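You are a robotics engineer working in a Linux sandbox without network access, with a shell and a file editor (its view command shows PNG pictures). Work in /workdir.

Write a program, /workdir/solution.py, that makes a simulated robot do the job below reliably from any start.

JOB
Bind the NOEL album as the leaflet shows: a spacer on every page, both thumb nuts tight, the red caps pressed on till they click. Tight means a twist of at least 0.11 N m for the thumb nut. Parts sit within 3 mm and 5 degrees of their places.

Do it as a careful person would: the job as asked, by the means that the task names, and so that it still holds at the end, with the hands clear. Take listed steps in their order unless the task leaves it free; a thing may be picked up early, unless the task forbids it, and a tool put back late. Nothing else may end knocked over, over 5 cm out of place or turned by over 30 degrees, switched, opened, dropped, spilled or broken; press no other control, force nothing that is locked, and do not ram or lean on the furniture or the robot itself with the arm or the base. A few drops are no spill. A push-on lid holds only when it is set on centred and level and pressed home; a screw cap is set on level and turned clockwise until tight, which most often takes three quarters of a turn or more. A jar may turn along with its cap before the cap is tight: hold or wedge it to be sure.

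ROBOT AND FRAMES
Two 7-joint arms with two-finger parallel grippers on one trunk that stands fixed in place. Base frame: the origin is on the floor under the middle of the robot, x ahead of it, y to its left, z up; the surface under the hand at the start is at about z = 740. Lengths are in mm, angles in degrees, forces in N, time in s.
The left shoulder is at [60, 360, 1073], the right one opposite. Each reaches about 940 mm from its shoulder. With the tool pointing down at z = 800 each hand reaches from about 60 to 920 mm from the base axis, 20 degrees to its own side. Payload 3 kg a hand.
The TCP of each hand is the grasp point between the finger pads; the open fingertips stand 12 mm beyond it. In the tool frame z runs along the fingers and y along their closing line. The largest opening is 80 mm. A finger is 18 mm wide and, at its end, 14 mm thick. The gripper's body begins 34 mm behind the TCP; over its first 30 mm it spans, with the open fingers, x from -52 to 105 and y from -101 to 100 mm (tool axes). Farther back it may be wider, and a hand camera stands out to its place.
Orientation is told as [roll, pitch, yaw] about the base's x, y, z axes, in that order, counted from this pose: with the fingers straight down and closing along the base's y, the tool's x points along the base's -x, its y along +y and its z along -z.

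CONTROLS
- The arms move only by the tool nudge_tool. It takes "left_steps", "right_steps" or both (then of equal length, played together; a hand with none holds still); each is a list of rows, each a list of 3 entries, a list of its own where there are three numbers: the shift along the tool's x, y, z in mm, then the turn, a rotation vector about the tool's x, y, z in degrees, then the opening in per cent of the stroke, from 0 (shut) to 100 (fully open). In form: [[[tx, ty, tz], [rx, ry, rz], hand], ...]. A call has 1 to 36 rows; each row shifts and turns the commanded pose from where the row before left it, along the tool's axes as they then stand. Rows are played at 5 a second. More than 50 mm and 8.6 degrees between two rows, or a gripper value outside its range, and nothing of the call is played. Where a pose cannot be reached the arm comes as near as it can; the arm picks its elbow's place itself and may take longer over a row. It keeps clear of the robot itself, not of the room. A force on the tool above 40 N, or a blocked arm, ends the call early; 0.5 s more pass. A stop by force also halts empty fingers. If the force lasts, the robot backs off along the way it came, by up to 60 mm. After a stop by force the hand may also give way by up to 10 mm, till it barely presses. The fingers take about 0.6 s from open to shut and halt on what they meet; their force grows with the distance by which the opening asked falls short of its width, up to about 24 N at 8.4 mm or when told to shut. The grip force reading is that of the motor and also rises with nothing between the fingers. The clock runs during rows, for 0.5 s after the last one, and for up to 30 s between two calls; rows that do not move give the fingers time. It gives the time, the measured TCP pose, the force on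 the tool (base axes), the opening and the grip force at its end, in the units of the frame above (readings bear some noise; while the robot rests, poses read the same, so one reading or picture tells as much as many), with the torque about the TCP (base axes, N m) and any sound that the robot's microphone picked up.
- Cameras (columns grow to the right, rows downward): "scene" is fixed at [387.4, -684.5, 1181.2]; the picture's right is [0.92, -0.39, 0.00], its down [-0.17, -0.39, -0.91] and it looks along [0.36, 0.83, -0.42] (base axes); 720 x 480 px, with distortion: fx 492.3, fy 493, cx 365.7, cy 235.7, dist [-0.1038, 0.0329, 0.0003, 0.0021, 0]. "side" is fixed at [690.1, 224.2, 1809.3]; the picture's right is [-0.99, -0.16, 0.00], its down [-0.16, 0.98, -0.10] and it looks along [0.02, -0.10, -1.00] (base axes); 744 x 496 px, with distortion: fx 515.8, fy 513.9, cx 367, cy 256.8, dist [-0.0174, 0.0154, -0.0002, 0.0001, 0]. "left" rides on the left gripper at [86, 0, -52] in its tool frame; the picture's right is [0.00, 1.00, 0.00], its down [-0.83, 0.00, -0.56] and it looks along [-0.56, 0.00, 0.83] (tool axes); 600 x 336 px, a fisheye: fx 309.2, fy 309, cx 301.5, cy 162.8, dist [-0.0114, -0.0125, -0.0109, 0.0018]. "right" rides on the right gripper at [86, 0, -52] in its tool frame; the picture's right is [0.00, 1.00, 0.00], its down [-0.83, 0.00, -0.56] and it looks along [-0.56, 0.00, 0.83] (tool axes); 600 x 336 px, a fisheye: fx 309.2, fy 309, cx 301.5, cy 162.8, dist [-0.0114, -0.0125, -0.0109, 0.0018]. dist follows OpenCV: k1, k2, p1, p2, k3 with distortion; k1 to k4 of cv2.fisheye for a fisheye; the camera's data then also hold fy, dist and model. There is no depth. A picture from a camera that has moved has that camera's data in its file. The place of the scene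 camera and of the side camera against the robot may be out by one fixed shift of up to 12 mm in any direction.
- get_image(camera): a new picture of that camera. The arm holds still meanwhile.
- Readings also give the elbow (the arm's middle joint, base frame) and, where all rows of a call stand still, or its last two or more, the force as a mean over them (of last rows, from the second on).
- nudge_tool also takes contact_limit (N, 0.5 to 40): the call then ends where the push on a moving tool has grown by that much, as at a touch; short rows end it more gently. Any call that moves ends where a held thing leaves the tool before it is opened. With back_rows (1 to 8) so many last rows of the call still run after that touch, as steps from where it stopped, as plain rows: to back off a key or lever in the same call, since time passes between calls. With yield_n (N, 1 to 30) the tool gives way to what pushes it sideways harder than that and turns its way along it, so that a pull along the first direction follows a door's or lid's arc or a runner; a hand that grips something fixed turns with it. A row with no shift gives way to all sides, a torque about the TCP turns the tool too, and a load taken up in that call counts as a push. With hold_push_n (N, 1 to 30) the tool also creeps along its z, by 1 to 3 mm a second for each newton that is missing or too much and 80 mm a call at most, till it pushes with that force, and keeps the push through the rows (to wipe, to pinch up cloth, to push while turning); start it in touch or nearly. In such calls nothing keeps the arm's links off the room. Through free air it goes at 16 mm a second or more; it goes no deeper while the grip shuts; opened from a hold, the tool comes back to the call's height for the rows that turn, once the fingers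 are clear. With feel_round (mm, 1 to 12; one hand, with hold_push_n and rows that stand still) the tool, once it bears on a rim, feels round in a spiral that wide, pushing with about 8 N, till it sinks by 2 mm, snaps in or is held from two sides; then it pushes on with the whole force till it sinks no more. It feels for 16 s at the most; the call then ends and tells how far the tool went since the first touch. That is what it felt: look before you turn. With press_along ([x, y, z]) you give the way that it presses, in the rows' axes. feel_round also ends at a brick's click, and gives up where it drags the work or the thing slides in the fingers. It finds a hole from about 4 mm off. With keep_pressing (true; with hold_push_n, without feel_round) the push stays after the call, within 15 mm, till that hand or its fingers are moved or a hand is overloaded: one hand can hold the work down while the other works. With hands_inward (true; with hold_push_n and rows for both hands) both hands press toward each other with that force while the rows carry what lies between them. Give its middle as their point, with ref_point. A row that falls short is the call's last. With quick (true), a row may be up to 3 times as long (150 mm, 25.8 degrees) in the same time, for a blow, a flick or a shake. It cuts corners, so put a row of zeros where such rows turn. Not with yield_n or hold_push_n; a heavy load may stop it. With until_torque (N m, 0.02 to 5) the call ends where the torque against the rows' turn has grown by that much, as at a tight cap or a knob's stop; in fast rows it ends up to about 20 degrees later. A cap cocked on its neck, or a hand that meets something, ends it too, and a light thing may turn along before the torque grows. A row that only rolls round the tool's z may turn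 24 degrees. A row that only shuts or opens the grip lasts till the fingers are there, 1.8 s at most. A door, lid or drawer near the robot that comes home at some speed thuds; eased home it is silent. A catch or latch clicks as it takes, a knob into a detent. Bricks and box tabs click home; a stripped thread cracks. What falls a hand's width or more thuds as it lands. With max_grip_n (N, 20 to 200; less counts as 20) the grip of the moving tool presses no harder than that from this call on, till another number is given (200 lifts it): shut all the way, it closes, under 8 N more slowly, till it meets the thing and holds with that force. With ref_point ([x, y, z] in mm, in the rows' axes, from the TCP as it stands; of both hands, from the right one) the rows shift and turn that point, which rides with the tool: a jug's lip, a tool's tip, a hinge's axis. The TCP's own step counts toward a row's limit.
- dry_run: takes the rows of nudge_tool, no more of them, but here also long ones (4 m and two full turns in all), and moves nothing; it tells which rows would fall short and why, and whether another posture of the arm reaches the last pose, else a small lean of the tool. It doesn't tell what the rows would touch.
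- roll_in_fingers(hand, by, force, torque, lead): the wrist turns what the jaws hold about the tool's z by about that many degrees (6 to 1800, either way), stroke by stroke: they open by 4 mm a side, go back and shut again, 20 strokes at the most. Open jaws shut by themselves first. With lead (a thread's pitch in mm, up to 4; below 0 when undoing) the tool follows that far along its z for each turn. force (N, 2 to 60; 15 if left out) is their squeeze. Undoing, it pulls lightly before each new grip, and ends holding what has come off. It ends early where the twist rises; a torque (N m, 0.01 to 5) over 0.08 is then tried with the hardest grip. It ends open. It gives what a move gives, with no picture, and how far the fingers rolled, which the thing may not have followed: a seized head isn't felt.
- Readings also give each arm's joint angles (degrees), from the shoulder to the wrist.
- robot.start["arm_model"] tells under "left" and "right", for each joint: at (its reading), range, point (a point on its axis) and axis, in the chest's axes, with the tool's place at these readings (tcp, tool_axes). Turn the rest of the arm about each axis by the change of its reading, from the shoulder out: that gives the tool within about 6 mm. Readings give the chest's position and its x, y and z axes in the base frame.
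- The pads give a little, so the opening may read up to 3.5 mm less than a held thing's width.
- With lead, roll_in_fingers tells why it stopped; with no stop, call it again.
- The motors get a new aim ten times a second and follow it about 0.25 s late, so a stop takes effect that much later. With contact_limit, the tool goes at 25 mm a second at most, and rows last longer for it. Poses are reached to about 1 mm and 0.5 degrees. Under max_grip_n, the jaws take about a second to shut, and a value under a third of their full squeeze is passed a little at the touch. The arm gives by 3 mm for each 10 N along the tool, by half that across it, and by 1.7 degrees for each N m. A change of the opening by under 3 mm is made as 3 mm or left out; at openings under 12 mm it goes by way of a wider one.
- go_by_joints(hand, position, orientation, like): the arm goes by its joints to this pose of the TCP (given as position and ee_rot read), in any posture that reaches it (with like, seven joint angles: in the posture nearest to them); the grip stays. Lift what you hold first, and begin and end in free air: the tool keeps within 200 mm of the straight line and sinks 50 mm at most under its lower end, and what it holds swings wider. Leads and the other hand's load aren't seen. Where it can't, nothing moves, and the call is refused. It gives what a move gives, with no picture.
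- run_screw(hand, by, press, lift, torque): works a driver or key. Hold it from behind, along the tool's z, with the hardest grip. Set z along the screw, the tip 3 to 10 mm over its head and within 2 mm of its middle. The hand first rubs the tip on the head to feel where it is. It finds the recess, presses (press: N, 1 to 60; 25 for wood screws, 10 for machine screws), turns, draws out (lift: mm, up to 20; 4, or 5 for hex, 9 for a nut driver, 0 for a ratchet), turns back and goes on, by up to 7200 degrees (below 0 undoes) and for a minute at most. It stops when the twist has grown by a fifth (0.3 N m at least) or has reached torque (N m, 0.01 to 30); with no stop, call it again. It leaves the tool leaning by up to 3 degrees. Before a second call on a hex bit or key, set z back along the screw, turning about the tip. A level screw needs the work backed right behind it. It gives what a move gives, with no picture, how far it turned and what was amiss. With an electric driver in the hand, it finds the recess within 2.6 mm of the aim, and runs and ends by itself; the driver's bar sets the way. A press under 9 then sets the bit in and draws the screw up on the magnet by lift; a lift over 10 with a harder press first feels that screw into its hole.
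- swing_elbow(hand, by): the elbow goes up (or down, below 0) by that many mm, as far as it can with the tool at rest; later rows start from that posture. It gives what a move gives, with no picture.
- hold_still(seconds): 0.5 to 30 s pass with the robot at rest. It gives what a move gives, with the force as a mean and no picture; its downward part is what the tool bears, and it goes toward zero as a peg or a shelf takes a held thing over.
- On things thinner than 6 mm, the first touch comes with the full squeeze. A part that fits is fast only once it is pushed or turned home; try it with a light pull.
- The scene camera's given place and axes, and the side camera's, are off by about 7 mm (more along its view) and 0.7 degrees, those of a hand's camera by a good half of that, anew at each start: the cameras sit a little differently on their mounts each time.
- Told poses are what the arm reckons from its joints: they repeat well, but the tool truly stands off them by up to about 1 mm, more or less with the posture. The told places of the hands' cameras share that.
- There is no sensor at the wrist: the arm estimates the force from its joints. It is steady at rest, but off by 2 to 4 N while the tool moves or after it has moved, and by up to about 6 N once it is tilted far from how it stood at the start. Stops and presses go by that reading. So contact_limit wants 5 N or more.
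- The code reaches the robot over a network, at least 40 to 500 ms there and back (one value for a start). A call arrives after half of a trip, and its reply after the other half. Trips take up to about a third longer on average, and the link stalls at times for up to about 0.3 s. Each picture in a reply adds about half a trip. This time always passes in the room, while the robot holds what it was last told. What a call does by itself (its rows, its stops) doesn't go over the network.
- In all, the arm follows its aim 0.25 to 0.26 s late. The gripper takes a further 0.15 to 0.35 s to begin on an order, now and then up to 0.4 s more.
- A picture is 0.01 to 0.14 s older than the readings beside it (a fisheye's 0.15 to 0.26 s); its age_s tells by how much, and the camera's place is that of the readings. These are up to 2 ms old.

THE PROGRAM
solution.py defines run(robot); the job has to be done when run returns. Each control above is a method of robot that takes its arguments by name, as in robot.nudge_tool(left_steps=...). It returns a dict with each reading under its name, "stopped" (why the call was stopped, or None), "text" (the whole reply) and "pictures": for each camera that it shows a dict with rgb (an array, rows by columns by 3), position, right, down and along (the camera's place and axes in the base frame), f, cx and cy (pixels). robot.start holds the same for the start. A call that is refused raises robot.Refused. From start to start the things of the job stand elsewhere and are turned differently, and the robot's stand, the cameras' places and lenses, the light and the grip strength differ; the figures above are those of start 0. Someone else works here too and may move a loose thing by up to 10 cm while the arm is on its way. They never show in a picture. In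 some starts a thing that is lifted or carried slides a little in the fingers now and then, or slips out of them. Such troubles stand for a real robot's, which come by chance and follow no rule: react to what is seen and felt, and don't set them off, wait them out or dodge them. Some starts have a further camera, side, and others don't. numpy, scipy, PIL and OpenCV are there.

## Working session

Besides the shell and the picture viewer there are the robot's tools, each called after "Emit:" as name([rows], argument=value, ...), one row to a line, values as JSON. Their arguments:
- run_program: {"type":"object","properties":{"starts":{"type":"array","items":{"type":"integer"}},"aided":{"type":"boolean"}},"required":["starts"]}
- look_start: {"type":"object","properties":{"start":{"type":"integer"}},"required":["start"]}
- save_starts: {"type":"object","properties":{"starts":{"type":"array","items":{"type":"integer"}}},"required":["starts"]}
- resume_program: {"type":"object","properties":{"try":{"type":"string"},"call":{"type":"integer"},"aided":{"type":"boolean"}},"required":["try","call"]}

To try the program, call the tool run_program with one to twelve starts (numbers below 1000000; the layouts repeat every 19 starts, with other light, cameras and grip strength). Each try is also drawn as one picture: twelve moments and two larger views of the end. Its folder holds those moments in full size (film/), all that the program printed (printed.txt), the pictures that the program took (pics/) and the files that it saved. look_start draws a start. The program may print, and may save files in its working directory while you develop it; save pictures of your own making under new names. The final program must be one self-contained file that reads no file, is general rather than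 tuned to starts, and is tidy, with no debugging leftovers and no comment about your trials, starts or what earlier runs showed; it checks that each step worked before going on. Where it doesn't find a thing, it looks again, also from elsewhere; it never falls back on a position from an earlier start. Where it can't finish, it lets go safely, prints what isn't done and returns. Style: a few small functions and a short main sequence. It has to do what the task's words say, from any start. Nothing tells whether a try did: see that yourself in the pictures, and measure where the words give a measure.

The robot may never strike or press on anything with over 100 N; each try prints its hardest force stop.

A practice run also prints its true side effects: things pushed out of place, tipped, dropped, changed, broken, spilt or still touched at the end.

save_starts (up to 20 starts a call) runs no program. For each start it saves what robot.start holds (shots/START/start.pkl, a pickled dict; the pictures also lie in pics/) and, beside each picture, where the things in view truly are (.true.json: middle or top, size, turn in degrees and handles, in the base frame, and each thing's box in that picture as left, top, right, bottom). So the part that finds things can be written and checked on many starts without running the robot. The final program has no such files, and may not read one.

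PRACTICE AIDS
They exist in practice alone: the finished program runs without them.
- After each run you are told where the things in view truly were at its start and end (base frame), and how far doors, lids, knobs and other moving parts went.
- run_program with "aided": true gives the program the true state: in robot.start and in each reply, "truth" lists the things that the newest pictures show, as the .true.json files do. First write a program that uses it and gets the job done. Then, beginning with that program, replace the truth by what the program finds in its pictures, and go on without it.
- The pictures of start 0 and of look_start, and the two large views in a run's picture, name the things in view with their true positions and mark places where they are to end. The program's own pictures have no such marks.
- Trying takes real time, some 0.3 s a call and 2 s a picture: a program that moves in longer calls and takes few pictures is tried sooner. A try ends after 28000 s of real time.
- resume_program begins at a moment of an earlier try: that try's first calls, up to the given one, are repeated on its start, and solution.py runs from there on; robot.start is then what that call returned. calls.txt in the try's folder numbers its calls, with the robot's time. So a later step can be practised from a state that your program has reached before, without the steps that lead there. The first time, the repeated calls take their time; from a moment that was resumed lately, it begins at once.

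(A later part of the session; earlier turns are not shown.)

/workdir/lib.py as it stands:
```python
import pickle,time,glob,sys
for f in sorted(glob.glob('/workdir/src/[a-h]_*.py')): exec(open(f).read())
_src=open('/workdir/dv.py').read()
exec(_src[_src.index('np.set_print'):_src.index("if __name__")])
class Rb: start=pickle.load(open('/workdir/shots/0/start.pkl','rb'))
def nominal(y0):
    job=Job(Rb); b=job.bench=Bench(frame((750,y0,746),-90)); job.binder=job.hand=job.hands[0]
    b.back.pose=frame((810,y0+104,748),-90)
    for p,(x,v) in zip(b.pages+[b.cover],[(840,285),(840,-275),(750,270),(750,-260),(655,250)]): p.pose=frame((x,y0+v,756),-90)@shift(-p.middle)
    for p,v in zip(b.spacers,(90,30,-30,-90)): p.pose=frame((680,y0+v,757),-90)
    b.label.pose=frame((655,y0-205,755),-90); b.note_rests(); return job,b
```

Emit:
run_program(starts=[81,90,94,95,96,97,98,99,119,120])

```text
start 81: the program ran to its end; ended at 1350 s after 682 calls; force stops 0; side effects: none; picture: runs/035_start81/film.png
truly, at the start (base frame, mm): album page middle [840.0, 270.0, 756.0], turned -90.0 degrees; spacer strip middle [680.0, 75.0, 755.0], turned -90.0 degrees; album page middle [840.0, -290.0, 756.0], turned -90.0 degrees; spacer strip middle [680.0, 15.0, 755.0], turned -90.0 degrees; album page middle [750.0, 255.0, 756.0], turned -90.0 degrees; spacer strip middle [680.0, -45.0, 755.0], turned -90.0 degrees; album page middle [750.0, -275.0, 756.0], turned -90.0 degrees; spacer strip middle [680.0, -105.0, 755.0], turned -90.0 degrees; plaid front cover middle [655.0, 235.0, 758.0], turned -90.0 degrees; label plate middle [655.0, -220.0, 754.0], turned -90.0 degrees; thumb nut middle [575.0, -321.0, 746.0], turned -147.0 degrees; brad cap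 middle [737.0, -408.0, 750.0], turned 127.0 degrees; thumb nut middle [698.0, -383.0, 752.0], turned 36.0 degrees; brad cap middle [695.0, -202.0, 750.0], turned 145.0 degrees; project board middle [750.0, -15.0, 746.0], turned -90.0 degrees; album back cover middle [810.0, -15.0, 765.0], turned -90.0 degrees
truly, at the end (base frame, mm): album page middle [804.0, -9.0, 752.0], turned -89.0 degrees; spacer strip middle [802.0, 93.0, 753.0], turned -89.0 degrees; album page middle [803.0, 8.0, 759.0], turned -88.0 degrees; spacer strip middle [801.0, 93.0, 760.0], turned -89.0 degrees; album page middle [803.0, 23.0, 765.0], turned -89.0 degrees; spacer strip middle [801.0, 93.0, 766.0], turned -89.0 degrees; album page middle [802.0, 39.0, 771.0], turned -90.0 degrees; spacer strip middle [801.0, 93.0, 773.0], turned -90.0 degrees; plaid front cover middle [800.0, 55.0, 780.0], turned -91.0 degrees; label plate middle [800.0, 40.0, 779.0], turned 89.0 degrees; thumb nut middle [823.0, 94.0, 784.0], turned 45.0 degrees; brad cap middle [800.0, 61.0, 785.0], turned 56.0 degrees; thumb nut middle [781.0, 93.0, 784.0], turned -101.0 degrees; brad cap middle [799.0, 19.0, 785.0], turned 124.0 degrees; tea towel middle [922.0, -595.0, 761.0], its own corners [[1002.0, -704.0, 748.0], [925.0, -681.0, 748.0], [803.0, -514.0, 741.0], [987.0, -628.0, 773.0]], 20% lying open
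[101] Mishap: the page E did not come up with the fingers
[682] The album is bound.

start 90: the program ran to its end; ended at 1539 s after 686 calls; force stops 0; side effects: none; picture: runs/035_start90/film.png
truly, at the start (base frame, mm): album page middle [840.0, 370.0, 756.0], turned -90.0 degrees; spacer strip middle [680.0, 175.0, 755.0], turned -90.0 degrees; album page middle [840.0, -190.0, 756.0], turned -90.0 degrees; spacer strip middle [680.0, 115.0, 755.0], turned -90.0 degrees; album page middle [750.0, 355.0, 756.0], turned -90.0 degrees; spacer strip middle [680.0, 55.0, 755.0], turned -90.0 degrees; album page middle [750.0, -175.0, 756.0], turned -90.0 degrees; spacer strip middle [680.0, -5.0, 755.0], turned -90.0 degrees; plaid front cover middle [655.0, 335.0, 758.0], turned -90.0 degrees; label plate middle [655.0, -120.0, 754.0], turned -90.0 degrees; thumb nut middle [784.0, -320.0, 752.0], turned 72.0 degrees; brad cap middle [580.0, -280.0, 744.0], turned -135.0 degrees; thumb nut middle [775.0, -67.0, 752.0], turned 103.0 degrees; brad cap middle [733.0, -285.0, 750.0], turned -155.0 degrees; project board middle [750.0, 85.0, 746.0], turned -90.0 degrees; album back cover middle [810.0, 85.0, 765.0], turned -90.0 degrees
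truly, at the end (base frame, mm): album page middle [809.0, 89.0, 752.0], turned -91.0 degrees; spacer strip middle [810.0, 191.0, 753.0], turned -91.0 degrees; album page middle [809.0, 105.0, 759.0], turned -91.0 degrees; spacer strip middle [810.0, 191.0, 760.0], turned -91.0 degrees; album page middle [809.0, 121.0, 765.0], turned -91.0 degrees; spacer strip middle [811.0, 191.0, 766.0], turned -91.0 degrees; album page middle [809.0, 137.0, 771.0], turned -91.0 degrees; spacer strip middle [811.0, 191.0, 773.0], turned -91.0 degrees; plaid front cover middle [810.0, 153.0, 780.0], turned -91.0 degrees; label plate middle [810.0, 138.0, 779.0], turned -91.0 degrees; thumb nut middle [832.0, 191.0, 784.0], turned 122.0 degrees; brad cap middle [809.0, 117.0, 785.0], turned 162.0 degrees; thumb nut middle [790.0, 191.0, 784.0], turned -163.0 degrees; brad cap middle [810.0, 159.0, 785.0], turned 133.0 degrees; tea towel middle [922.0, -495.0, 761.0], its own corners [[1003.0, -604.0, 748.0], [925.0, -581.0, 748.0], [803.0, -413.0, 741.0], [987.0, -528.0, 773.0]], 20% lying open
[278] Mishap: the thumb nut slid in the fingers
[631] Mishap: there is no way to take the cap
[686] The album is bound.

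start 94: the program ran to its end; ended at 1354 s after 673 calls; force stops 0; side effects: none; picture: runs/035_start94/film.png
truly, at the start (base frame, mm): album page middle [840.0, 420.0, 756.0], turned -90.0 degrees; spacer strip middle [680.0, 225.0, 755.0], turned -90.0 degrees; album page middle [840.0, -140.0, 756.0], turned -90.0 degrees; spacer strip middle [680.0, 165.0, 755.0], turned -90.0 degrees; album page middle [750.0, 405.0, 756.0], turned -90.0 degrees; spacer strip middle [680.0, 105.0, 755.0], turned -90.0 degrees; album page middle [750.0, -125.0, 756.0], turned -90.0 degrees; spacer strip middle [680.0, 45.0, 755.0], turned -90.0 degrees; plaid front cover middle [655.0, 385.0, 758.0], turned -90.0 degrees; label plate middle [655.0, -70.0, 754.0], turned -90.0 degrees; thumb nut middle [699.0, -246.0, 752.0], turned -110.0 degrees; brad cap middle [668.0, -312.0, 744.0], turned 156.0 degrees; thumb nut middle [583.0, -290.0, 746.0], turned -68.0 degrees; brad cap middle [660.0, -238.0, 750.0], turned 28.0 degrees; project board middle [750.0, 135.0, 746.0], turned -90.0 degrees; album back cover middle [810.0, 135.0, 765.0], turned -90.0 degrees
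truly, at the end (base frame, mm): album page middle [809.0, 139.0, 752.0], turned -89.0 degrees; spacer strip middle [808.0, 241.0, 753.0], turned -89.0 degrees; album page middle [809.0, 155.0, 759.0], turned -90.0 degrees; spacer strip middle [808.0, 241.0, 760.0], turned -90.0 degrees; album page middle [809.0, 170.0, 765.0], turned -89.0 degrees; spacer strip middle [808.0, 240.0, 766.0], turned -89.0 degrees; album page middle [809.0, 186.0, 771.0], turned -89.0 degrees; spacer strip middle [808.0, 240.0, 773.0], turned -92.0 degrees; plaid front cover middle [808.0, 202.0, 780.0], turned -91.0 degrees; label plate middle [808.0, 187.0, 779.0], turned -91.0 degrees; thumb nut middle [829.0, 241.0, 784.0], turned -49.0 degrees; brad cap middle [808.0, 208.0, 785.0], turned 95.0 degrees; thumb nut middle [787.0, 240.0, 784.0], turned 26.0 degrees; brad cap middle [807.0, 166.0, 785.0], turned -29.0 degrees; tea towel middle [922.0, -445.0, 761.0], its own corners [[1002.0, -554.0, 748.0], [925.0, -531.0, 748.0], [803.0, -364.0, 741.0], [987.0, -478.0, 773.0]], 20% lying open; project board middle [750.0, 135.0, 746.0], turned -90.0 degrees
[95] Mishap: stopped in row 4 (right hand): the held thing left the tool; the commanded pose is now the measured one
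[673] The album is bound.

start 95: the program ran to its end; ended at 1103 s after 359 calls; force stops 0; side effects: none; picture: runs/035_start95/film.png
truly, at the start (base frame, mm): album page middle [840.0, 420.0, 756.0], turned -90.0 degrees; spacer strip middle [680.0, 225.0, 755.0], turned -90.0 degrees; album page middle [840.0, -140.0, 756.0], turned -90.0 degrees; spacer strip middle [680.0, 165.0, 755.0], turned -90.0 degrees; album page middle [750.0, 405.0, 756.0], turned -90.0 degrees; spacer strip middle [680.0, 105.0, 755.0], turned -90.0 degrees; album page middle [750.0, -125.0, 756.0], turned -90.0 degrees; spacer strip middle [680.0, 45.0, 755.0], turned -90.0 degrees; plaid front cover middle [655.0, 385.0, 758.0], turned -90.0 degrees; label plate middle [655.0, -70.0, 754.0], turned -90.0 degrees; thumb nut middle [692.0, -297.0, 748.0], turned 28.0 degrees; brad cap middle [575.0, -187.0, 744.0], turned 163.0 degrees; thumb nut middle [579.0, -289.0, 746.0], turned -10.0 degrees; brad cap middle [724.0, -5.0, 750.0], turned -113.0 degrees; project board middle [750.0, 135.0, 746.0], turned -90.0 degrees; album back cover middle [810.0, 135.0, 765.0], turned -90.0 degrees
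truly, at the end (base frame, mm): album page middle [813.0, 136.0, 752.0], turned -90.0 degrees; spacer strip middle [812.0, 238.0, 753.0], turned -90.0 degrees; album page middle [806.0, -102.0, 753.0], turned -85.0 degrees; spacer strip middle [682.0, 165.0, 755.0], turned -90.0 degrees; album page middle [752.0, 393.0, 756.0], turned -90.0 degrees; spacer strip middle [683.0, 105.0, 755.0], turned -90.0 degrees; album page middle [750.0, -125.0, 756.0], turned -89.0 degrees; spacer strip middle [683.0, 45.0, 755.0], turned -90.0 degrees; plaid front cover middle [656.0, 385.0, 758.0], turned -90.0 degrees; label plate middle [660.0, -70.0, 754.0], turned -90.0 degrees; thumb nut middle [692.0, -297.0, 748.0], turned 28.0 degrees; brad cap middle [575.0, -187.0, 744.0], turned 163.0 degrees; thumb nut middle [579.0, -289.0, 746.0], turned -10.0 degrees; brad cap middle [634.0, -255.0, 750.0], turned -112.0 degrees; tea towel middle [922.0, -445.0, 761.0], its own corners [[1003.0, -554.0, 748.0], [925.0, -531.0, 748.0], [803.0, -363.0, 741.0], [987.0, -478.0, 773.0]], 20% lying open; project board middle [752.0, 135.0, 746.0], turned -90.0 degrees
[95] Mishap: stopped in row 6 (right hand): the held thing left the tool; the commanded pose is now the measured one
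[173] Mishap: the fingers missed the page E
[187] Mishap: the page E did not come up with the fingers
[197] Mishap: there is no way to take the page E
[218] Mishap: there is no way to take the page E
[241] Mishap: there is no way to take the page E
[278] Mishap: the page E could not be fetched
[302] Mishap: the page E could not be fetched
[309] Mishap: there is no way to take the page E
[356] Mishap: the page E could not be fetched
[359] Not done: page E, spacer, page O, spacer, page N, spacer, front cover, thumb nut, thumb nut, label, cap, cap

start 96: the program ran to its end; ended at 1368 s after 663 calls; force stops 0; side effects: none; picture: runs/035_start96/film.png
truly, at the start (base frame, mm): album page middle [840.0, 320.0, 756.0], turned -90.0 degrees; spacer strip middle [680.0, 125.0, 755.0], turned -90.0 degrees; album page middle [840.0, -240.0, 756.0], turned -90.0 degrees; spacer strip middle [680.0, 65.0, 755.0], turned -90.0 degrees; album page middle [750.0, 305.0, 756.0], turned -90.0 degrees; spacer strip middle [680.0, 5.0, 755.0], turned -90.0 degrees; album page middle [750.0, -225.0, 756.0], turned -90.0 degrees; spacer strip middle [680.0, -55.0, 755.0], turned -90.0 degrees; plaid front cover middle [655.0, 285.0, 758.0], turned -90.0 degrees; label plate middle [655.0, -170.0, 754.0], turned -90.0 degrees; thumb nut middle [687.0, -347.0, 752.0], turned 52.0 degrees; brad cap middle [593.0, -280.0, 744.0], turned 67.0 degrees; thumb nut middle [714.0, -90.0, 752.0], turned -164.0 degrees; brad cap middle [652.0, -369.0, 750.0], turned -147.0 degrees; project board middle [750.0, 35.0, 746.0], turned -90.0 degrees; album back cover middle [810.0, 35.0, 765.0], turned -90.0 degrees
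truly, at the end (base frame, mm): album page middle [809.0, 38.0, 752.0], turned -89.0 degrees; spacer strip middle [807.0, 140.0, 753.0], turned -89.0 degrees; album page middle [809.0, 54.0, 759.0], turned -89.0 degrees; spacer strip middle [808.0, 140.0, 760.0], turned -89.0 degrees; album page middle [809.0, 70.0, 765.0], turned -89.0 degrees; spacer strip middle [808.0, 140.0, 766.0], turned -90.0 degrees; album page middle [808.0, 86.0, 771.0], turned -90.0 degrees; spacer strip middle [808.0, 140.0, 773.0], turned -90.0 degrees; plaid front cover middle [808.0, 101.0, 780.0], turned -90.0 degrees; label plate middle [808.0, 87.0, 779.0], turned -90.0 degrees; thumb nut middle [829.0, 140.0, 784.0], turned 165.0 degrees; brad cap middle [593.0, -280.0, 744.0], turned 67.0 degrees; thumb nut middle [787.0, 140.0, 784.0], turned -50.0 degrees; brad cap middle [652.0, -369.0, 750.0], turned -147.0 degrees; tea towel middle [922.0, -545.0, 761.0], its own corners [[1003.0, -654.0, 748.0], [925.0, -631.0, 748.0], [803.0, -463.0, 741.0], [987.0, -578.0, 773.0]], 20% lying open
[515] Mishap: there is no way to take the cap
[532] Mishap: there is no way to take the cap
[548] Mishap: there is no way to take the cap
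[564] Mishap: there is no way to take the cap
[580] Mishap: there is no way to take the cap
[596] Mishap: there is no way to take the cap
[612] Mishap: there is no way to take the cap
[628] Mishap: there is no way to take the cap
[644] Mishap: there is no way to take the cap
[660] Mishap: there is no way to take the cap
[663] Not done: cap, cap

start 97: the program ran to its end; ended at 1170 s after 609 calls; force stops 0; side effects: none; picture: runs/035_start97/film.png
truly, at the start (base frame, mm): album page middle [840.0, 420.0, 756.0], turned -90.0 degrees; spacer strip middle [680.0, 225.0, 755.0], turned -90.0 degrees; album page middle [840.0, -140.0, 756.0], turned -90.0 degrees; spacer strip middle [680.0, 165.0, 755.0], turned -90.0 degrees; album page middle [750.0, 405.0, 756.0], turned -90.0 degrees; spacer strip middle [680.0, 105.0, 755.0], turned -90.0 degrees; album page middle [750.0, -125.0, 756.0], turned -90.0 degrees; spacer strip middle [680.0, 45.0, 755.0], turned -90.0 degrees; plaid front cover middle [655.0, 385.0, 758.0], turned -90.0 degrees; label plate middle [655.0, -70.0, 754.0], turned -90.0 degrees; thumb nut middle [588.0, -264.0, 746.0], turned -70.0 degrees; brad cap middle [654.0, -179.0, 750.0], turned -54.0 degrees; thumb nut middle [595.0, -309.0, 746.0], turned -139.0 degrees; brad cap middle [712.0, -252.0, 750.0], turned 81.0 degrees; project board middle [750.0, 135.0, 746.0], turned -90.0 degrees; album back cover middle [810.0, 135.0, 765.0], turned -90.0 degrees
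truly, at the end (base frame, mm): album page middle [810.0, 132.0, 752.0], turned -90.0 degrees; spacer strip middle [809.0, 234.0, 753.0], turned -90.0 degrees; album page middle [809.0, 148.0, 759.0], turned -90.0 degrees; spacer strip middle [809.0, 234.0, 760.0], turned -90.0 degrees; album page middle [809.0, 164.0, 765.0], turned -90.0 degrees; spacer strip middle [809.0, 234.0, 766.0], turned -90.0 degrees; album page middle [809.0, 180.0, 771.0], turned -90.0 degrees; spacer strip middle [809.0, 234.0, 773.0], turned -91.0 degrees; plaid front cover middle [807.0, 197.0, 780.0], turned -93.0 degrees; label plate middle [807.0, 182.0, 779.0], turned -93.0 degrees; thumb nut middle [830.0, 234.0, 784.0], turned 177.0 degrees; brad cap middle [805.0, 161.0, 785.0], turned 114.0 degrees; thumb nut middle [788.0, 235.0, 784.0], turned 96.0 degrees; brad cap middle [807.0, 203.0, 785.0], turned 28.0 degrees; tea towel middle [922.0, -445.0, 761.0], its own corners [[1003.0, -554.0, 748.0], [925.0, -531.0, 748.0], [803.0, -363.0, 741.0], [987.0, -478.0, 773.0]], 20% lying open; project board middle [749.0, 131.0, 746.0], turned -90.0 degrees
[609] The album is bound.

start 98: the program ran to its end; ended at 1273 s after 680 calls; force stops 0; side effects: none; picture: runs/035_start98/film.png
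truly, at the start (base frame, mm): album page middle [840.0, 420.0, 756.0], turned -90.0 degrees; spacer strip middle [680.0, 225.0, 755.0], turned -90.0 degrees; album page middle [840.0, -140.0, 756.0], turned -90.0 degrees; spacer strip middle [680.0, 165.0, 755.0], turned -90.0 degrees; album page middle [750.0, 405.0, 756.0], turned -90.0 degrees; spacer strip middle [680.0, 105.0, 755.0], turned -90.0 degrees; album page middle [750.0, -125.0, 756.0], turned -90.0 degrees; spacer strip middle [680.0, 45.0, 755.0], turned -90.0 degrees; plaid front cover middle [655.0, 385.0, 758.0], turned -90.0 degrees; label plate middle [655.0, -70.0, 754.0], turned -90.0 degrees; thumb nut middle [779.0, -4.0, 752.0], turned -167.0 degrees; brad cap middle [702.0, -226.0, 750.0], turned 0.0 degrees; thumb nut middle [636.0, -299.0, 746.0], turned 19.0 degrees; brad cap middle [583.0, -303.0, 744.0], turned -29.0 degrees; project board middle [750.0, 135.0, 746.0], turned -90.0 degrees; tea towel middle [922.0, -445.0, 761.0], its own corners [[1003.0, -554.0, 748.0], [925.0, -531.0, 748.0], [803.0, -363.0, 741.0], [987.0, -478.0, 773.0]], 20% lying open
truly, at the end (base frame, mm): album page middle [809.0, 137.0, 752.0], turned -90.0 degrees; spacer strip middle [809.0, 239.0, 753.0], turned -90.0 degrees; album page middle [809.0, 153.0, 759.0], turned -90.0 degrees; spacer strip middle [809.0, 239.0, 760.0], turned -90.0 degrees; album page middle [808.0, 169.0, 765.0], turned -90.0 degrees; spacer strip middle [809.0, 239.0, 766.0], turned -91.0 degrees; album page middle [808.0, 185.0, 771.0], turned -91.0 degrees; spacer strip middle [809.0, 239.0, 773.0], turned -91.0 degrees; plaid front cover middle [809.0, 201.0, 780.0], turned -91.0 degrees; label plate middle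 [809.0, 185.0, 779.0], turned -91.0 degrees; thumb nut middle [788.0, 239.0, 784.0], turned -100.0 degrees; brad cap middle [808.0, 165.0, 785.0], turned -61.0 degrees; thumb nut middle [830.0, 239.0, 784.0], turned 80.0 degrees; brad cap middle [809.0, 207.0, 785.0], turned -151.0 degrees; tea towel middle [922.0, -445.0, 761.0], its own corners [[1003.0, -554.0, 748.0], [925.0, -531.0, 748.0], [803.0, -363.0, 741.0], [987.0, -478.0, 773.0]], 20% lying open; project board middle [749.0, 135.0, 746.0], turned -90.0 degrees
[571] Mishap: the cap is not on its pin
[597] Mishap: there is no way to take the cap
[680] The album is bound.

start 99: the program ran to its end; ended at 2015 s after 859 calls; force stops 0; side effects: none; picture: runs/035_start99/film.png
truly, at the start (base frame, mm): album page middle [840.0, 320.0, 756.0], turned -90.0 degrees; spacer strip middle [680.0, 125.0, 755.0], turned -90.0 degrees; album page middle [840.0, -240.0, 756.0], turned -90.0 degrees; spacer strip middle [680.0, 65.0, 755.0], turned -90.0 degrees; album page middle [750.0, 305.0, 756.0], turned -90.0 degrees; spacer strip middle [680.0, 5.0, 755.0], turned -90.0 degrees; album page middle [750.0, -225.0, 756.0], turned -90.0 degrees; spacer strip middle [680.0, -55.0, 755.0], turned -90.0 degrees; plaid front cover middle [655.0, 285.0, 758.0], turned -90.0 degrees; label plate middle [655.0, -170.0, 754.0], turned -90.0 degrees; thumb nut middle [575.0, -388.0, 746.0], turned -69.0 degrees; brad cap middle [755.0, -320.0, 750.0], turned 127.0 degrees; thumb nut middle [714.0, -345.0, 752.0], turned -120.0 degrees; brad cap middle [659.0, -340.0, 750.0], turned 124.0 degrees; project board middle [750.0, 35.0, 746.0], turned -90.0 degrees; album back cover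 middle [810.0, 35.0, 765.0], turned -90.0 degrees
truly, at the end (base frame, mm): album page middle [809.0, 39.0, 752.0], turned -90.0 degrees; spacer strip middle [810.0, 140.0, 753.0], turned -89.0 degrees; album page middle [811.0, 55.0, 759.0], turned -89.0 degrees; spacer strip middle [809.0, 141.0, 760.0], turned -89.0 degrees; album page middle [811.0, 71.0, 765.0], turned -89.0 degrees; spacer strip middle [810.0, 140.0, 766.0], turned -89.0 degrees; album page middle [809.0, 87.0, 771.0], turned -91.0 degrees; spacer strip middle [810.0, 140.0, 773.0], turned -91.0 degrees; plaid front cover middle [810.0, 103.0, 780.0], turned -91.0 degrees; label plate middle [809.0, 87.0, 779.0], turned -91.0 degrees; thumb nut middle [831.0, 141.0, 784.0], turned 145.0 degrees; brad cap middle [810.0, 109.0, 785.0], turned 41.0 degrees; thumb nut middle [789.0, 141.0, 784.0], turned 6.0 degrees; brad cap middle [630.0, -58.0, 750.0], turned 121.0 degrees; tea towel middle [922.0, -545.0, 761.0], its own corners [[1003.0, -654.0, 748.0], [925.0, -631.0, 748.0], [803.0, -463.0, 741.0], [987.0, -578.0, 773.0]], 20% lying open
[441] Mishap: the thumb nut is not on its pin
[609] Mishap: the label did not come up with the fingers
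[684] Mishap: stopped in row 7 (right hand): the held thing left the tool; the commanded pose is now the measured one
[702] Mishap: stopped in row 8 (right hand): the held thing left the tool; the commanded pose is now the measured one
[722] Mishap: the album is not where it was
[742] Mishap: the album is not where it was
[760] Mishap: the album is not where it was
[778] Mishap: the album is not where it was
[796] Mishap: the album is not where it was
[814] Mishap: the album is not where it was
[832] Mishap: the album is not where it was
[851] Mishap: the album is not where it was
[859] Not done: cap

start 119: the program ran to its end; ended at 1380 s after 691 calls; force stops 0; side effects: none; picture: runs/035_start119/film.png
truly, at the start (base frame, mm): album page middle [840.0, 270.0, 756.0], turned -90.0 degrees; spacer strip middle [680.0, 75.0, 755.0], turned -90.0 degrees; album page middle [840.0, -290.0, 756.0], turned -90.0 degrees; spacer strip middle [680.0, 15.0, 755.0], turned -90.0 degrees; album page middle [750.0, 255.0, 756.0], turned -90.0 degrees; spacer strip middle [680.0, -45.0, 755.0], turned -90.0 degrees; album page middle [750.0, -275.0, 756.0], turned -90.0 degrees; spacer strip middle [680.0, -105.0, 755.0], turned -90.0 degrees; plaid front cover middle [655.0, 235.0, 758.0], turned -90.0 degrees; label plate middle [655.0, -220.0, 754.0], turned -90.0 degrees; thumb nut middle [575.0, -321.0, 746.0], turned -147.0 degrees; brad cap middle [737.0, -408.0, 750.0], turned 127.0 degrees; thumb nut middle [698.0, -383.0, 752.0], turned 36.0 degrees; brad cap middle [695.0, -202.0, 750.0], turned 145.0 degrees; project board middle [750.0, -15.0, 746.0], turned -90.0 degrees
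truly, at the end (base frame, mm): album page middle [803.0, -7.0, 752.0], turned -90.0 degrees; spacer strip middle [803.0, 96.0, 753.0], turned -89.0 degrees; album page middle [804.0, 10.0, 759.0], turned -89.0 degrees; spacer strip middle [802.0, 96.0, 760.0], turned -89.0 degrees; album page middle [804.0, 26.0, 765.0], turned -89.0 degrees; spacer strip middle [803.0, 95.0, 766.0], turned -89.0 degrees; album page middle [804.0, 41.0, 771.0], turned -90.0 degrees; spacer strip middle [803.0, 95.0, 773.0], turned -90.0 degrees; plaid front cover middle [803.0, 56.0, 780.0], turned -89.0 degrees; label plate middle [803.0, 41.0, 779.0], turned 91.0 degrees; thumb nut middle [824.0, 95.0, 784.0], turned -98.0 degrees; brad cap middle [803.0, 62.0, 785.0], turned 54.0 degrees; thumb nut middle [782.0, 95.0, 784.0], turned 133.0 degrees; brad cap middle [804.0, 20.0, 785.0], turned 144.0 degrees; tea towel middle [922.0, -595.0, 761.0], its own corners [[1003.0, -704.0, 748.0], [925.0, -681.0, 748.0], [803.0, -513.0, 741.0], [987.0, -628.0, 773.0]], 20% lying open
[691] The album is bound.

start 120: the program ran to its end; ended at 1245 s after 661 calls; force stops 0; side effects: none; picture: runs/035_start120/film.png
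truly, at the start (base frame, mm): album page middle [840.0, 320.0, 756.0], turned -90.0 degrees; spacer strip middle [680.0, 125.0, 755.0], turned -90.0 degrees; album page middle [840.0, -240.0, 756.0], turned -90.0 degrees; spacer strip middle [680.0, 65.0, 755.0], turned -90.0 degrees; album page middle [750.0, 305.0, 756.0], turned -90.0 degrees; spacer strip middle [680.0, 5.0, 755.0], turned -90.0 degrees; album page middle [750.0, -225.0, 756.0], turned -90.0 degrees; spacer strip middle [680.0, -55.0, 755.0], turned -90.0 degrees; plaid front cover middle [655.0, 285.0, 758.0], turned -90.0 degrees; label plate middle [655.0, -170.0, 754.0], turned -90.0 degrees; thumb nut middle [576.0, -358.0, 746.0], turned 123.0 degrees; brad cap middle [745.0, -79.0, 750.0], turned -11.0 degrees; thumb nut middle [728.0, -413.0, 746.0], turned 103.0 degrees; brad cap middle [759.0, -124.0, 750.0], turned -3.0 degrees; project board middle [750.0, 35.0, 746.0], turned -90.0 degrees; album back cover middle [810.0, 35.0, 765.0], turned -90.0 degrees
truly, at the end (base frame, mm): album page middle [808.0, 37.0, 752.0], turned -90.0 degrees; spacer strip middle [808.0, 139.0, 753.0], turned -90.0 degrees; album page middle [808.0, 54.0, 759.0], turned -90.0 degrees; spacer strip middle [808.0, 140.0, 760.0], turned -90.0 degrees; album page middle [807.0, 70.0, 765.0], turned -90.0 degrees; spacer strip middle [808.0, 140.0, 766.0], turned -91.0 degrees; album page middle [807.0, 85.0, 771.0], turned -90.0 degrees; spacer strip middle [807.0, 139.0, 773.0], turned -92.0 degrees; plaid front cover middle [806.0, 101.0, 780.0], turned -92.0 degrees; label plate middle [806.0, 86.0, 779.0], turned -92.0 degrees; thumb nut middle [787.0, 139.0, 784.0], turned -110.0 degrees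; brad cap middle [805.0, 65.0, 785.0], turned -73.0 degrees; thumb nut middle [829.0, 139.0, 784.0], turned -144.0 degrees; brad cap middle [806.0, 107.0, 785.0], turned -72.0 degrees; tea towel middle [922.0, -545.0, 761.0], its own corners [[1002.0, -654.0, 748.0], [925.0, -631.0, 748.0], [803.0, -464.0, 741.0], [987.0, -578.0, 773.0]], 20% lying open
[661] The album is bound.
```

```bash
cd /workdir; grep -n "" runs/035_start96/log.txt | sed -n '/press cap/,$p' | head -24 | cut -c1-190; grep "knob cap" runs/035_start96/log.txt | head -4 | cut -c1-190; echo ======; grep -n "" runs/035_start99/log.txt | sed -n '/^[0-9]*:\[6[5-9][0-9]\]/,$p' | head -70 | cut -c1-170
```

```text
207:[515] press cap left t=984.0 real=1834
208:[515] drag cap left 
209:[515] Mishap: there is no way to take the cap
210:[515] recover left 
211:[519]   #131 follow_board [ 0.37  0.38 -0.33  0.01 -0.03  0.01] 0.95
212:[519]   follow_board [748.38  35.38 746.     0.     0.   -89.75]
213:[519] press cap left t=993.6 real=1841
214:[532]   #136 knob cap [ 593.3  -281.04  739.64   -0.      0.      0.  ] was [ 594.44 -281.55  740.  ]
215:[532]   located cap [ 593.3  -281.04  739.64   -0.      0.      0.  ] near None
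216:[532] drag cap right 
217:[532] Mishap: there is no way to take the cap
218:[532] recover right 
219:[536]   #137 follow_board [ 1.85 -0.24 -0.49  0.02  0.01 -0.07] 0.9
220:[536]   follow_board [748.14  33.52 746.     0.     0.   -89.82]
221:[536] press cap right t=1044.3 real=1878
222:[548]   #142 knob cap [ 593.22 -281.27  739.62   -0.      0.      0.  ] was [ 594.22 -281.75  740.  ]
223:[548]   located cap [ 593.22 -281.27  739.62   -0.      0.      0.  ] near None
224:[548] drag cap right 
225:[548] Mishap: there is no way to take the cap
226:[548] recover right 
227:[552]   #143 follow_board [-0.29 -0.12 -0.43  0.01  0.01 -0.01] 0.92
228:[552]   follow_board [748.02  33.81 746.     0.     0.   -89.84]
229:[552] press cap right t=1085.0 real=1908
230:[564]   #148 knob cap [ 592.99 -281.08  739.65   -0.      0.      0.  ] was [ 594.59 -282.32  740.  ]
[43]   #22 knob cap [ 593.26 -281.43  739.72   -0.      0.      0.  ] was [ 594.18 -281.67  740.  ]
[45]   #23 knob cap [ 652.48 -370.01  745.84   -0.      0.      0.  ] was [ 653.64 -370.19  746.  ]
[532]   #136 knob cap [ 593.3  -281.04  739.64   -0.      0.      0.  ] was [ 594.44 -281.55  740.  ]
[548]   #142 knob cap [ 593.22 -281.27  739.62   -0.      0.      0.  ] was [ 594.22 -281.75  740.  ]
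======
273:[654]   #163 knob cap [630.97  -5.73 745.73   0.     0.     0.04] was [629.01  -6.98 746.  ]
274:[654] pick cap left 
275:[659]   #164 measure_held [ 0.31  0.99 -0.    0.    0.    0.  ] 0.75
276:[662]   #165 measure_held [ 0.08  0.06 -0.    0.    0.    0.  ] 0.59
277:[662]   #165 trace [-0.34 -0.34  0.   -0.  ] 0.54
278:[664]   approach [ 0.56  1.4  -3.47]
279:[665]     pushing [810.36 109.9  795.73] [ 0.7 -1.5  7.6]
280:[666]     pushing [810.46 109.8  795.73] [ 0.  -1.2  9.4]
281:[667]     pushing [810.56 110.1  795.63] [ 0.  -1.7 12.1]
282:[668]     pushing [810.46 110.1  795.43] [ 0.4 -1.2 15. ]
283:[669]     pushing [810.46 110.1  794.53] [ 0.3 -1.4 15. ]
284:[670]     pushing [809.76 110.2  793.33] [ 3.  -2.6 16.2]
285:[671]   SOUND heard: snap
286:[671]     pushing [809.86 110.   792.53] [ 0.  -1.3 18.5]
287:[672]     pushing [810.06 109.9  792.73] [-1.1 -0.9  4.8]
288:[672]   push [810.06 109.9  792.73] F [-1.1 -0.9  4.8] clicks 1
289:[675]   #166 trace [-0.08 -0.57  0.    0.  ] 0.44
290:[675]   gauge 0.77 off [-0.05  0.23]
291:[675] press cap left t=1562.3 real=2596
292:[678]   #167 knob cap [ 658.47 -339.46  745.73    0.      0.      0.04] was [ 657.73 -339.28  745.79]
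293:[678] pick cap right 
294:[682]   #168 measure_held [ 0.33  0.37 -0.   -0.    0.    0.  ] 0.68
295:[683] put right 
296:[684]   stop stopped in row 7 (right hand): the held thing left the tool; the commanded pose is now the measured one
297:[684] Mishap: stopped in row 7 (right hand): the held thing left the tool; the commanded pose is now the measured one
298:[684] recover right 
299:[688]   #169 follow_board [ 3.02 -3.61 -0.57  0.02 -0.01  0.74] 0.79
300:[688]   #169 follow_board [ 3.02 -3.61 -0.57  0.02 -0.01  0.74] 0.79
301:[688]   follow_board [745.46  34.83 746.     0.     0.   -89.34]
302:[694]   #172 knob cap [ 647.93 -216.52  745.83    0.      0.      0.  ] was [ 648.66 -217.98  746.  ]
303:[694]   located cap [ 647.93 -216.52  745.83    0.      0.      0.  ] near [ 642.58 -149.91  783.04]
304:[694] press cap right t=1608.3 real=2631
305:[696]   #173 knob cap [ 648.17 -216.22  745.72   -0.      0.      0.  ] was [ 647.93 -216.52  745.83]
306:[696] pick cap right 
307:[700]   #174 measure_held [-0.15  0.56 -0.   -0.    0.    0.  ] 0.7
308:[701] put right 
309:[702]   stop stopped in row 8 (right hand): the held thing left the tool; the commanded pose is now the measured one
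310:[702] Mishap: stopped in row 8 (right hand): the held thing left the tool; the commanded pose is now the measured one
311:[702] recover right 
312:[706]   #175 follow_board [ 0.22 -0.02 -0.56  0.02 -0.01 -0.  ] 0.81
313:[706]   #175 follow_board [ 0.22 -0.02 -0.56  0.02 -0.01 -0.  ] 0.81
314:[706]   follow_board [745.45  34.61 746.     0.     0.   -89.35]
315:[712]   #178 knob cap [630.87 -54.56 745.83   0.    -0.     0.  ] was [633.41 -55.52 746.  ]
316:[712]   located cap [630.87 -54.56 745.83   0.    -0.     0.  ] near [625.91  -5.77 781.99]
317:[712] press cap right t=1648.6 real=2661
318:[715]   #179 knob cap [633.16 -53.22 745.57   0.     0.     0.  ] was [630.87 -54.56 745.83]
319:[715] pick cap left 
320:[719]   #180 measure_held [ 0.41  0.22 -0.    0.    0.    0.  ] 0.73
321:[722]   #181 measure_held [-0.15  0.13 -0.    0.    0.    0.  ] 0.66
322:[722]   #181 trace [-3.64  7.07  0.   -2.  ] 0.33
323:[722]   #181 trace [-3.61  6.89  0.   -1.8 ] 0.33
324:[722] Mishap: the album is not where it was
325:[722] recover left 
326:[724] put left 
327:[726]   #182 measure_held [ 0.04 -0.47 -0.   -0.    0.    0.  ] 0.71
328:[731]   #183 follow_board [-3.18  3.8  -0.43  0.01 -0.02 -0.73] 0.92
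329:[731]   follow_board [749.21  37.84 746.     0.     0.   -90.07]
330:[731] press cap left t=1696.2 real=2703
331:[733]   #184 knob cap [632.81 -53.5  745.71   0.     0.    -0.73] was [635.82 -48.56 745.57]
332:[733] pick cap left 
333:[739]   #185 measure_held [ 0.04  0.59 -0.    0.    0.    0.  ] 0.71
334:[742]   #186 measure_held [-2.73  0.24 -0.    0.    0.    0.  ] 0.57
335:[742]   #186 trace [-3.48  7.05  0.   -2.  ] 0.33
336:[742]   #186 trace [-3.51  7.23  0.   -2.2 ] 0.33
337:[742] Mishap: the album is not where it was
338:[742] recover left 
339:[744] put left 
340:[746]   #187 measure_held [ 0.45 -0.66 -0.    0.   -0.01 -0.  ] 0.61
341:[751]   #188 follow_board [ 0.07 -0.13 -0.39  0.01 -0.02 -0.02] 0.94
342:[751]   follow_board [749.09  37.77 746.     0.     0.   -90.09]
```

```bash
cd /workdir && cat t1.py | head -60; cat t33.py; grep -n "" runs/035_start90/log.txt | grep -B12 -A8 "no way" | cut -c1-170;  grep -n "" runs/035_start98/log.txt | grep -B32 -A8 "no way" | cut -c1-150
```

```text
exec(open('lib.py').read())
def rec(run,n): return pickle.load(open(glob.glob(f'runs/{run}/{n:03d}_*.pkl')[0],'rb'))
def vw(r): return View(r['lens'],r['camera'],r['tool'],r['width'])
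nut,_,cap,_=Bench(np.eye(4)).knobs; back,pages,spacers,cover,label=make_kit()
def thaw_file(path):
    table,_=pickle.load(open(glob.glob(path)[0],'rb')); objs={i:object.__new__(globals()[c]) for i,(c,_) in table.items()}
    def dec(o):
        if isinstance(o,tuple) and len(o)==2 and isinstance(o[0],str) and o[0]=='@': return objs[o[1]]
        return [dec(x) for x in o] if isinstance(o,list) else o
    for i,(c,d) in table.items(): vars(objs[i]).update({k:dec(v) for k,v in d.items()})
    return objs[0]
def last(run): return thaw_file(sorted(glob.glob(f'runs/{run}/state_*.pkl'),key=lambda f:int(f.split('_')[-1][:-4]))[-1])
exec(open('/workdir/t1.py').read()); DBG=True
def state_before(run,n):
    best=None
    for f in glob.glob(f'runs/{run}/state_*.pkl'):
        k=pickle.load(open(f,'rb'))[1]
        if k<=n and (best is None or k>best[0]): best=(k,f)
    job=thaw_file(best[1]); b=job.bench
    for p,(k,P) in zip(b.flats+b.knobs+[b.board],rec(run,n)['poses']): p.pose=P
    return job,b
if __name__=='__main__':
  for run,n in (('025_start51',156),('025_start68',175),('025_start68',74),('025_start68',83)):
    job,b=state_before(run,n); part=[p for p in b.flats if p.pose is None][0]; part.fallen=True; t=time.time()
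    b.find_flats([vw(rec(run,n)),vw(rec(run,n+1))],[part]); print('=>',run,part.name,part.pose is not None and desc(part.pose),time.time()-t)
256:[623]     pushing [808.75 157.42 798.91] [-0.3 -0.5  2.3]
257:[624]     pushing [808.55 157.72 799.11] [-0.8 -0.3  5.2]
258:[625]     pushing [808.25 157.62 799.11] [0.5 0.2 7.3]
259:[626]     pushing [808.15 156.82 798.41] [ 0.1 -2.1  9.7]
260:[627]   SOUND heard: snap
261:[627]     pushing [807.35 157.22 794.11] [ 1.7 -1.2  6. ]
262:[628]     pushing [808.25 157.32 793.91] [-2.4  0.2  0.6]
263:[628]   push [808.25 157.32 793.91] F [-2.4  0.2  0.6] clicks 1
264:[631]   #152 trace [-0.83  0.15  0.   -0.3 ] 0.52
265:[631]   gauge 0.85 off [-0.01  0.03]
266:[631] press cap left t=1402.2 real=2446
267:[631] drag cap left 
268:[631] Mishap: there is no way to take the cap
269:[631] recover left 
270:[635]   #153 follow_board [-0.01  0.19 -0.62  0.02 -0.02  0.01] 0.83
271:[635]   #153 follow_board [-0.01  0.19 -0.62  0.02 -0.02  0.01] 0.83
272:[635]   follow_board [744.44  85.96 746.     0.     0.   -90.91]
273:[635] press cap left t=1414.0 real=2455
274:[648]   #158 knob cap [ 581.12 -280.58  739.64   -0.      0.      0.  ] was [ 582.49 -279.07  740.  ]
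275:[648]   located cap [ 581.12 -280.58  739.64   -0.      0.      0.  ] near None
276:[650]   #159 knob cap [ 580.84 -280.88  739.8    -0.      0.      0.  ] was [ 581.12 -280.58  739.64]
227:[554]     pushing [809.71 206.97 799.21] [-1.2 -1.7 14.1]
228:[555]     pushing [809.51 207.07 799.11] [ 0.6 -1.8 16.9]
229:[556]     pushing [808.91 207.77 798.41] [ 0.3 -1.7 20.1]
230:[557]     pushing [808.71 208.07 797.91] [ 0.7 -0.4 21.1]
231:[558]     pushing [808.61 209.07 793.81] [ 3.5  1.4 19.7]
232:[559]     pushing [808.61 208.87 793.71] [ 2.3  1.9 22.7]
233:[560]     pushing [809.21 208.27 793.11] [ 4.2  1.4 24.4]
234:[561]     pushing [809.01 206.97 791.41] [ 5.5  2.5 24.2]
235:[562]     pushing [808.91 206.87 791.31] [ 4.2  3.4 27.1]
236:[563]     pushing [808.81 206.87 791.31] [ 4.8  2.2 29.7]
237:[564]     pushing [809.61 206.87 792.31] [ 0.5 -0.7  3.3]
238:[564]   push [809.61 206.87 792.31] F [ 0.5 -0.7  3.3] clicks 0
239:[567]   #137 trace [ 0.43 -0.52  0.   -0.  ] 0.49
240:[567]   gauge 1.8 off [ 0.02 -0.03]
241:[568] centre cap left 
242:[570]   stop stopped in row 6 (left hand): the force on the tool changed by as much as was asked; the commanded pose now li
243:[571] Mishap: the cap is not on its pin
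244:[571] recover left 
245:[575]   #138 follow_board [-0.06  0.23 -0.26  0.01 -0.05 -0.01] 0.97
246:[575]   follow_board [750.97 134.88 746.     0.     0.   -89.89]
247:[575] press cap left t=1034.5 real=1872
248:[577]   #139 knob cap [804.31 214.47 787.01   9.99  89.44  -6.37] was [809.7  206.78 781.71]
249:[579]   #140 knob cap [800.69 214.01 784.99  89.56  -8.88 -95.66] was [804.31 214.47 787.01]
250:[581]   #141 knob cap [804.24 214.01 786.99   7.53  89.68  -4.8 ] was [800.69 214.01 784.99]
251:[583]   #142 knob cap [800.68 213.89 784.97  89.73  -6.89 -94.39] was [804.24 214.01 786.99]
252:[585]   #143 knob cap [804.1  214.49 787.     7.38  89.69  -4.7 ] was [800.68 213.89 784.97]
253:[587]   #144 knob cap [800.54 213.76 784.98  89.7   -7.28 -94.64] was [804.1  214.49 787.  ]
254:[589]   #145 knob cap None was [800.54 213.76 784.98]
255:[595]   #148 knob cap [808.43 208.2  784.94   0.    -0.     0.  ] was [809.7  206.15 784.92]
256:[595]   located cap [808.43 208.2  784.94   0.    -0.     0.  ] near [800.54 213.76 784.98]
257:[597]   #149 knob cap [823.7  205.8  784.98  -7.21 -89.71 175.4 ] was [808.43 208.2  784.94]
258:[597] drag cap left 
259:[597] Mishap: there is no way to take the cap
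260:[597] recover left 
261:[601]   #150 follow_board [ 0.09  0.   -0.26  0.01 -0.05  0.  ] 0.97
262:[601]   follow_board [750.97 134.79 746.     0.     0.   -89.89]
263:[601] press cap left t=1132.8 real=1979
264:[613]   #155 knob cap [808.5  207.82 784.9    0.    -0.     0.  ] was [810.33 206.91 784.92]
265:[613]   located cap [808.5  207.82 784.9    0.    -0.     0.  ] near None
266:[615]   #156 knob cap [806.58 207.49 785.1    0.     0.     0.  ] was [808.5  207.82 784.9 ]
267:[615] pick cap left 
```

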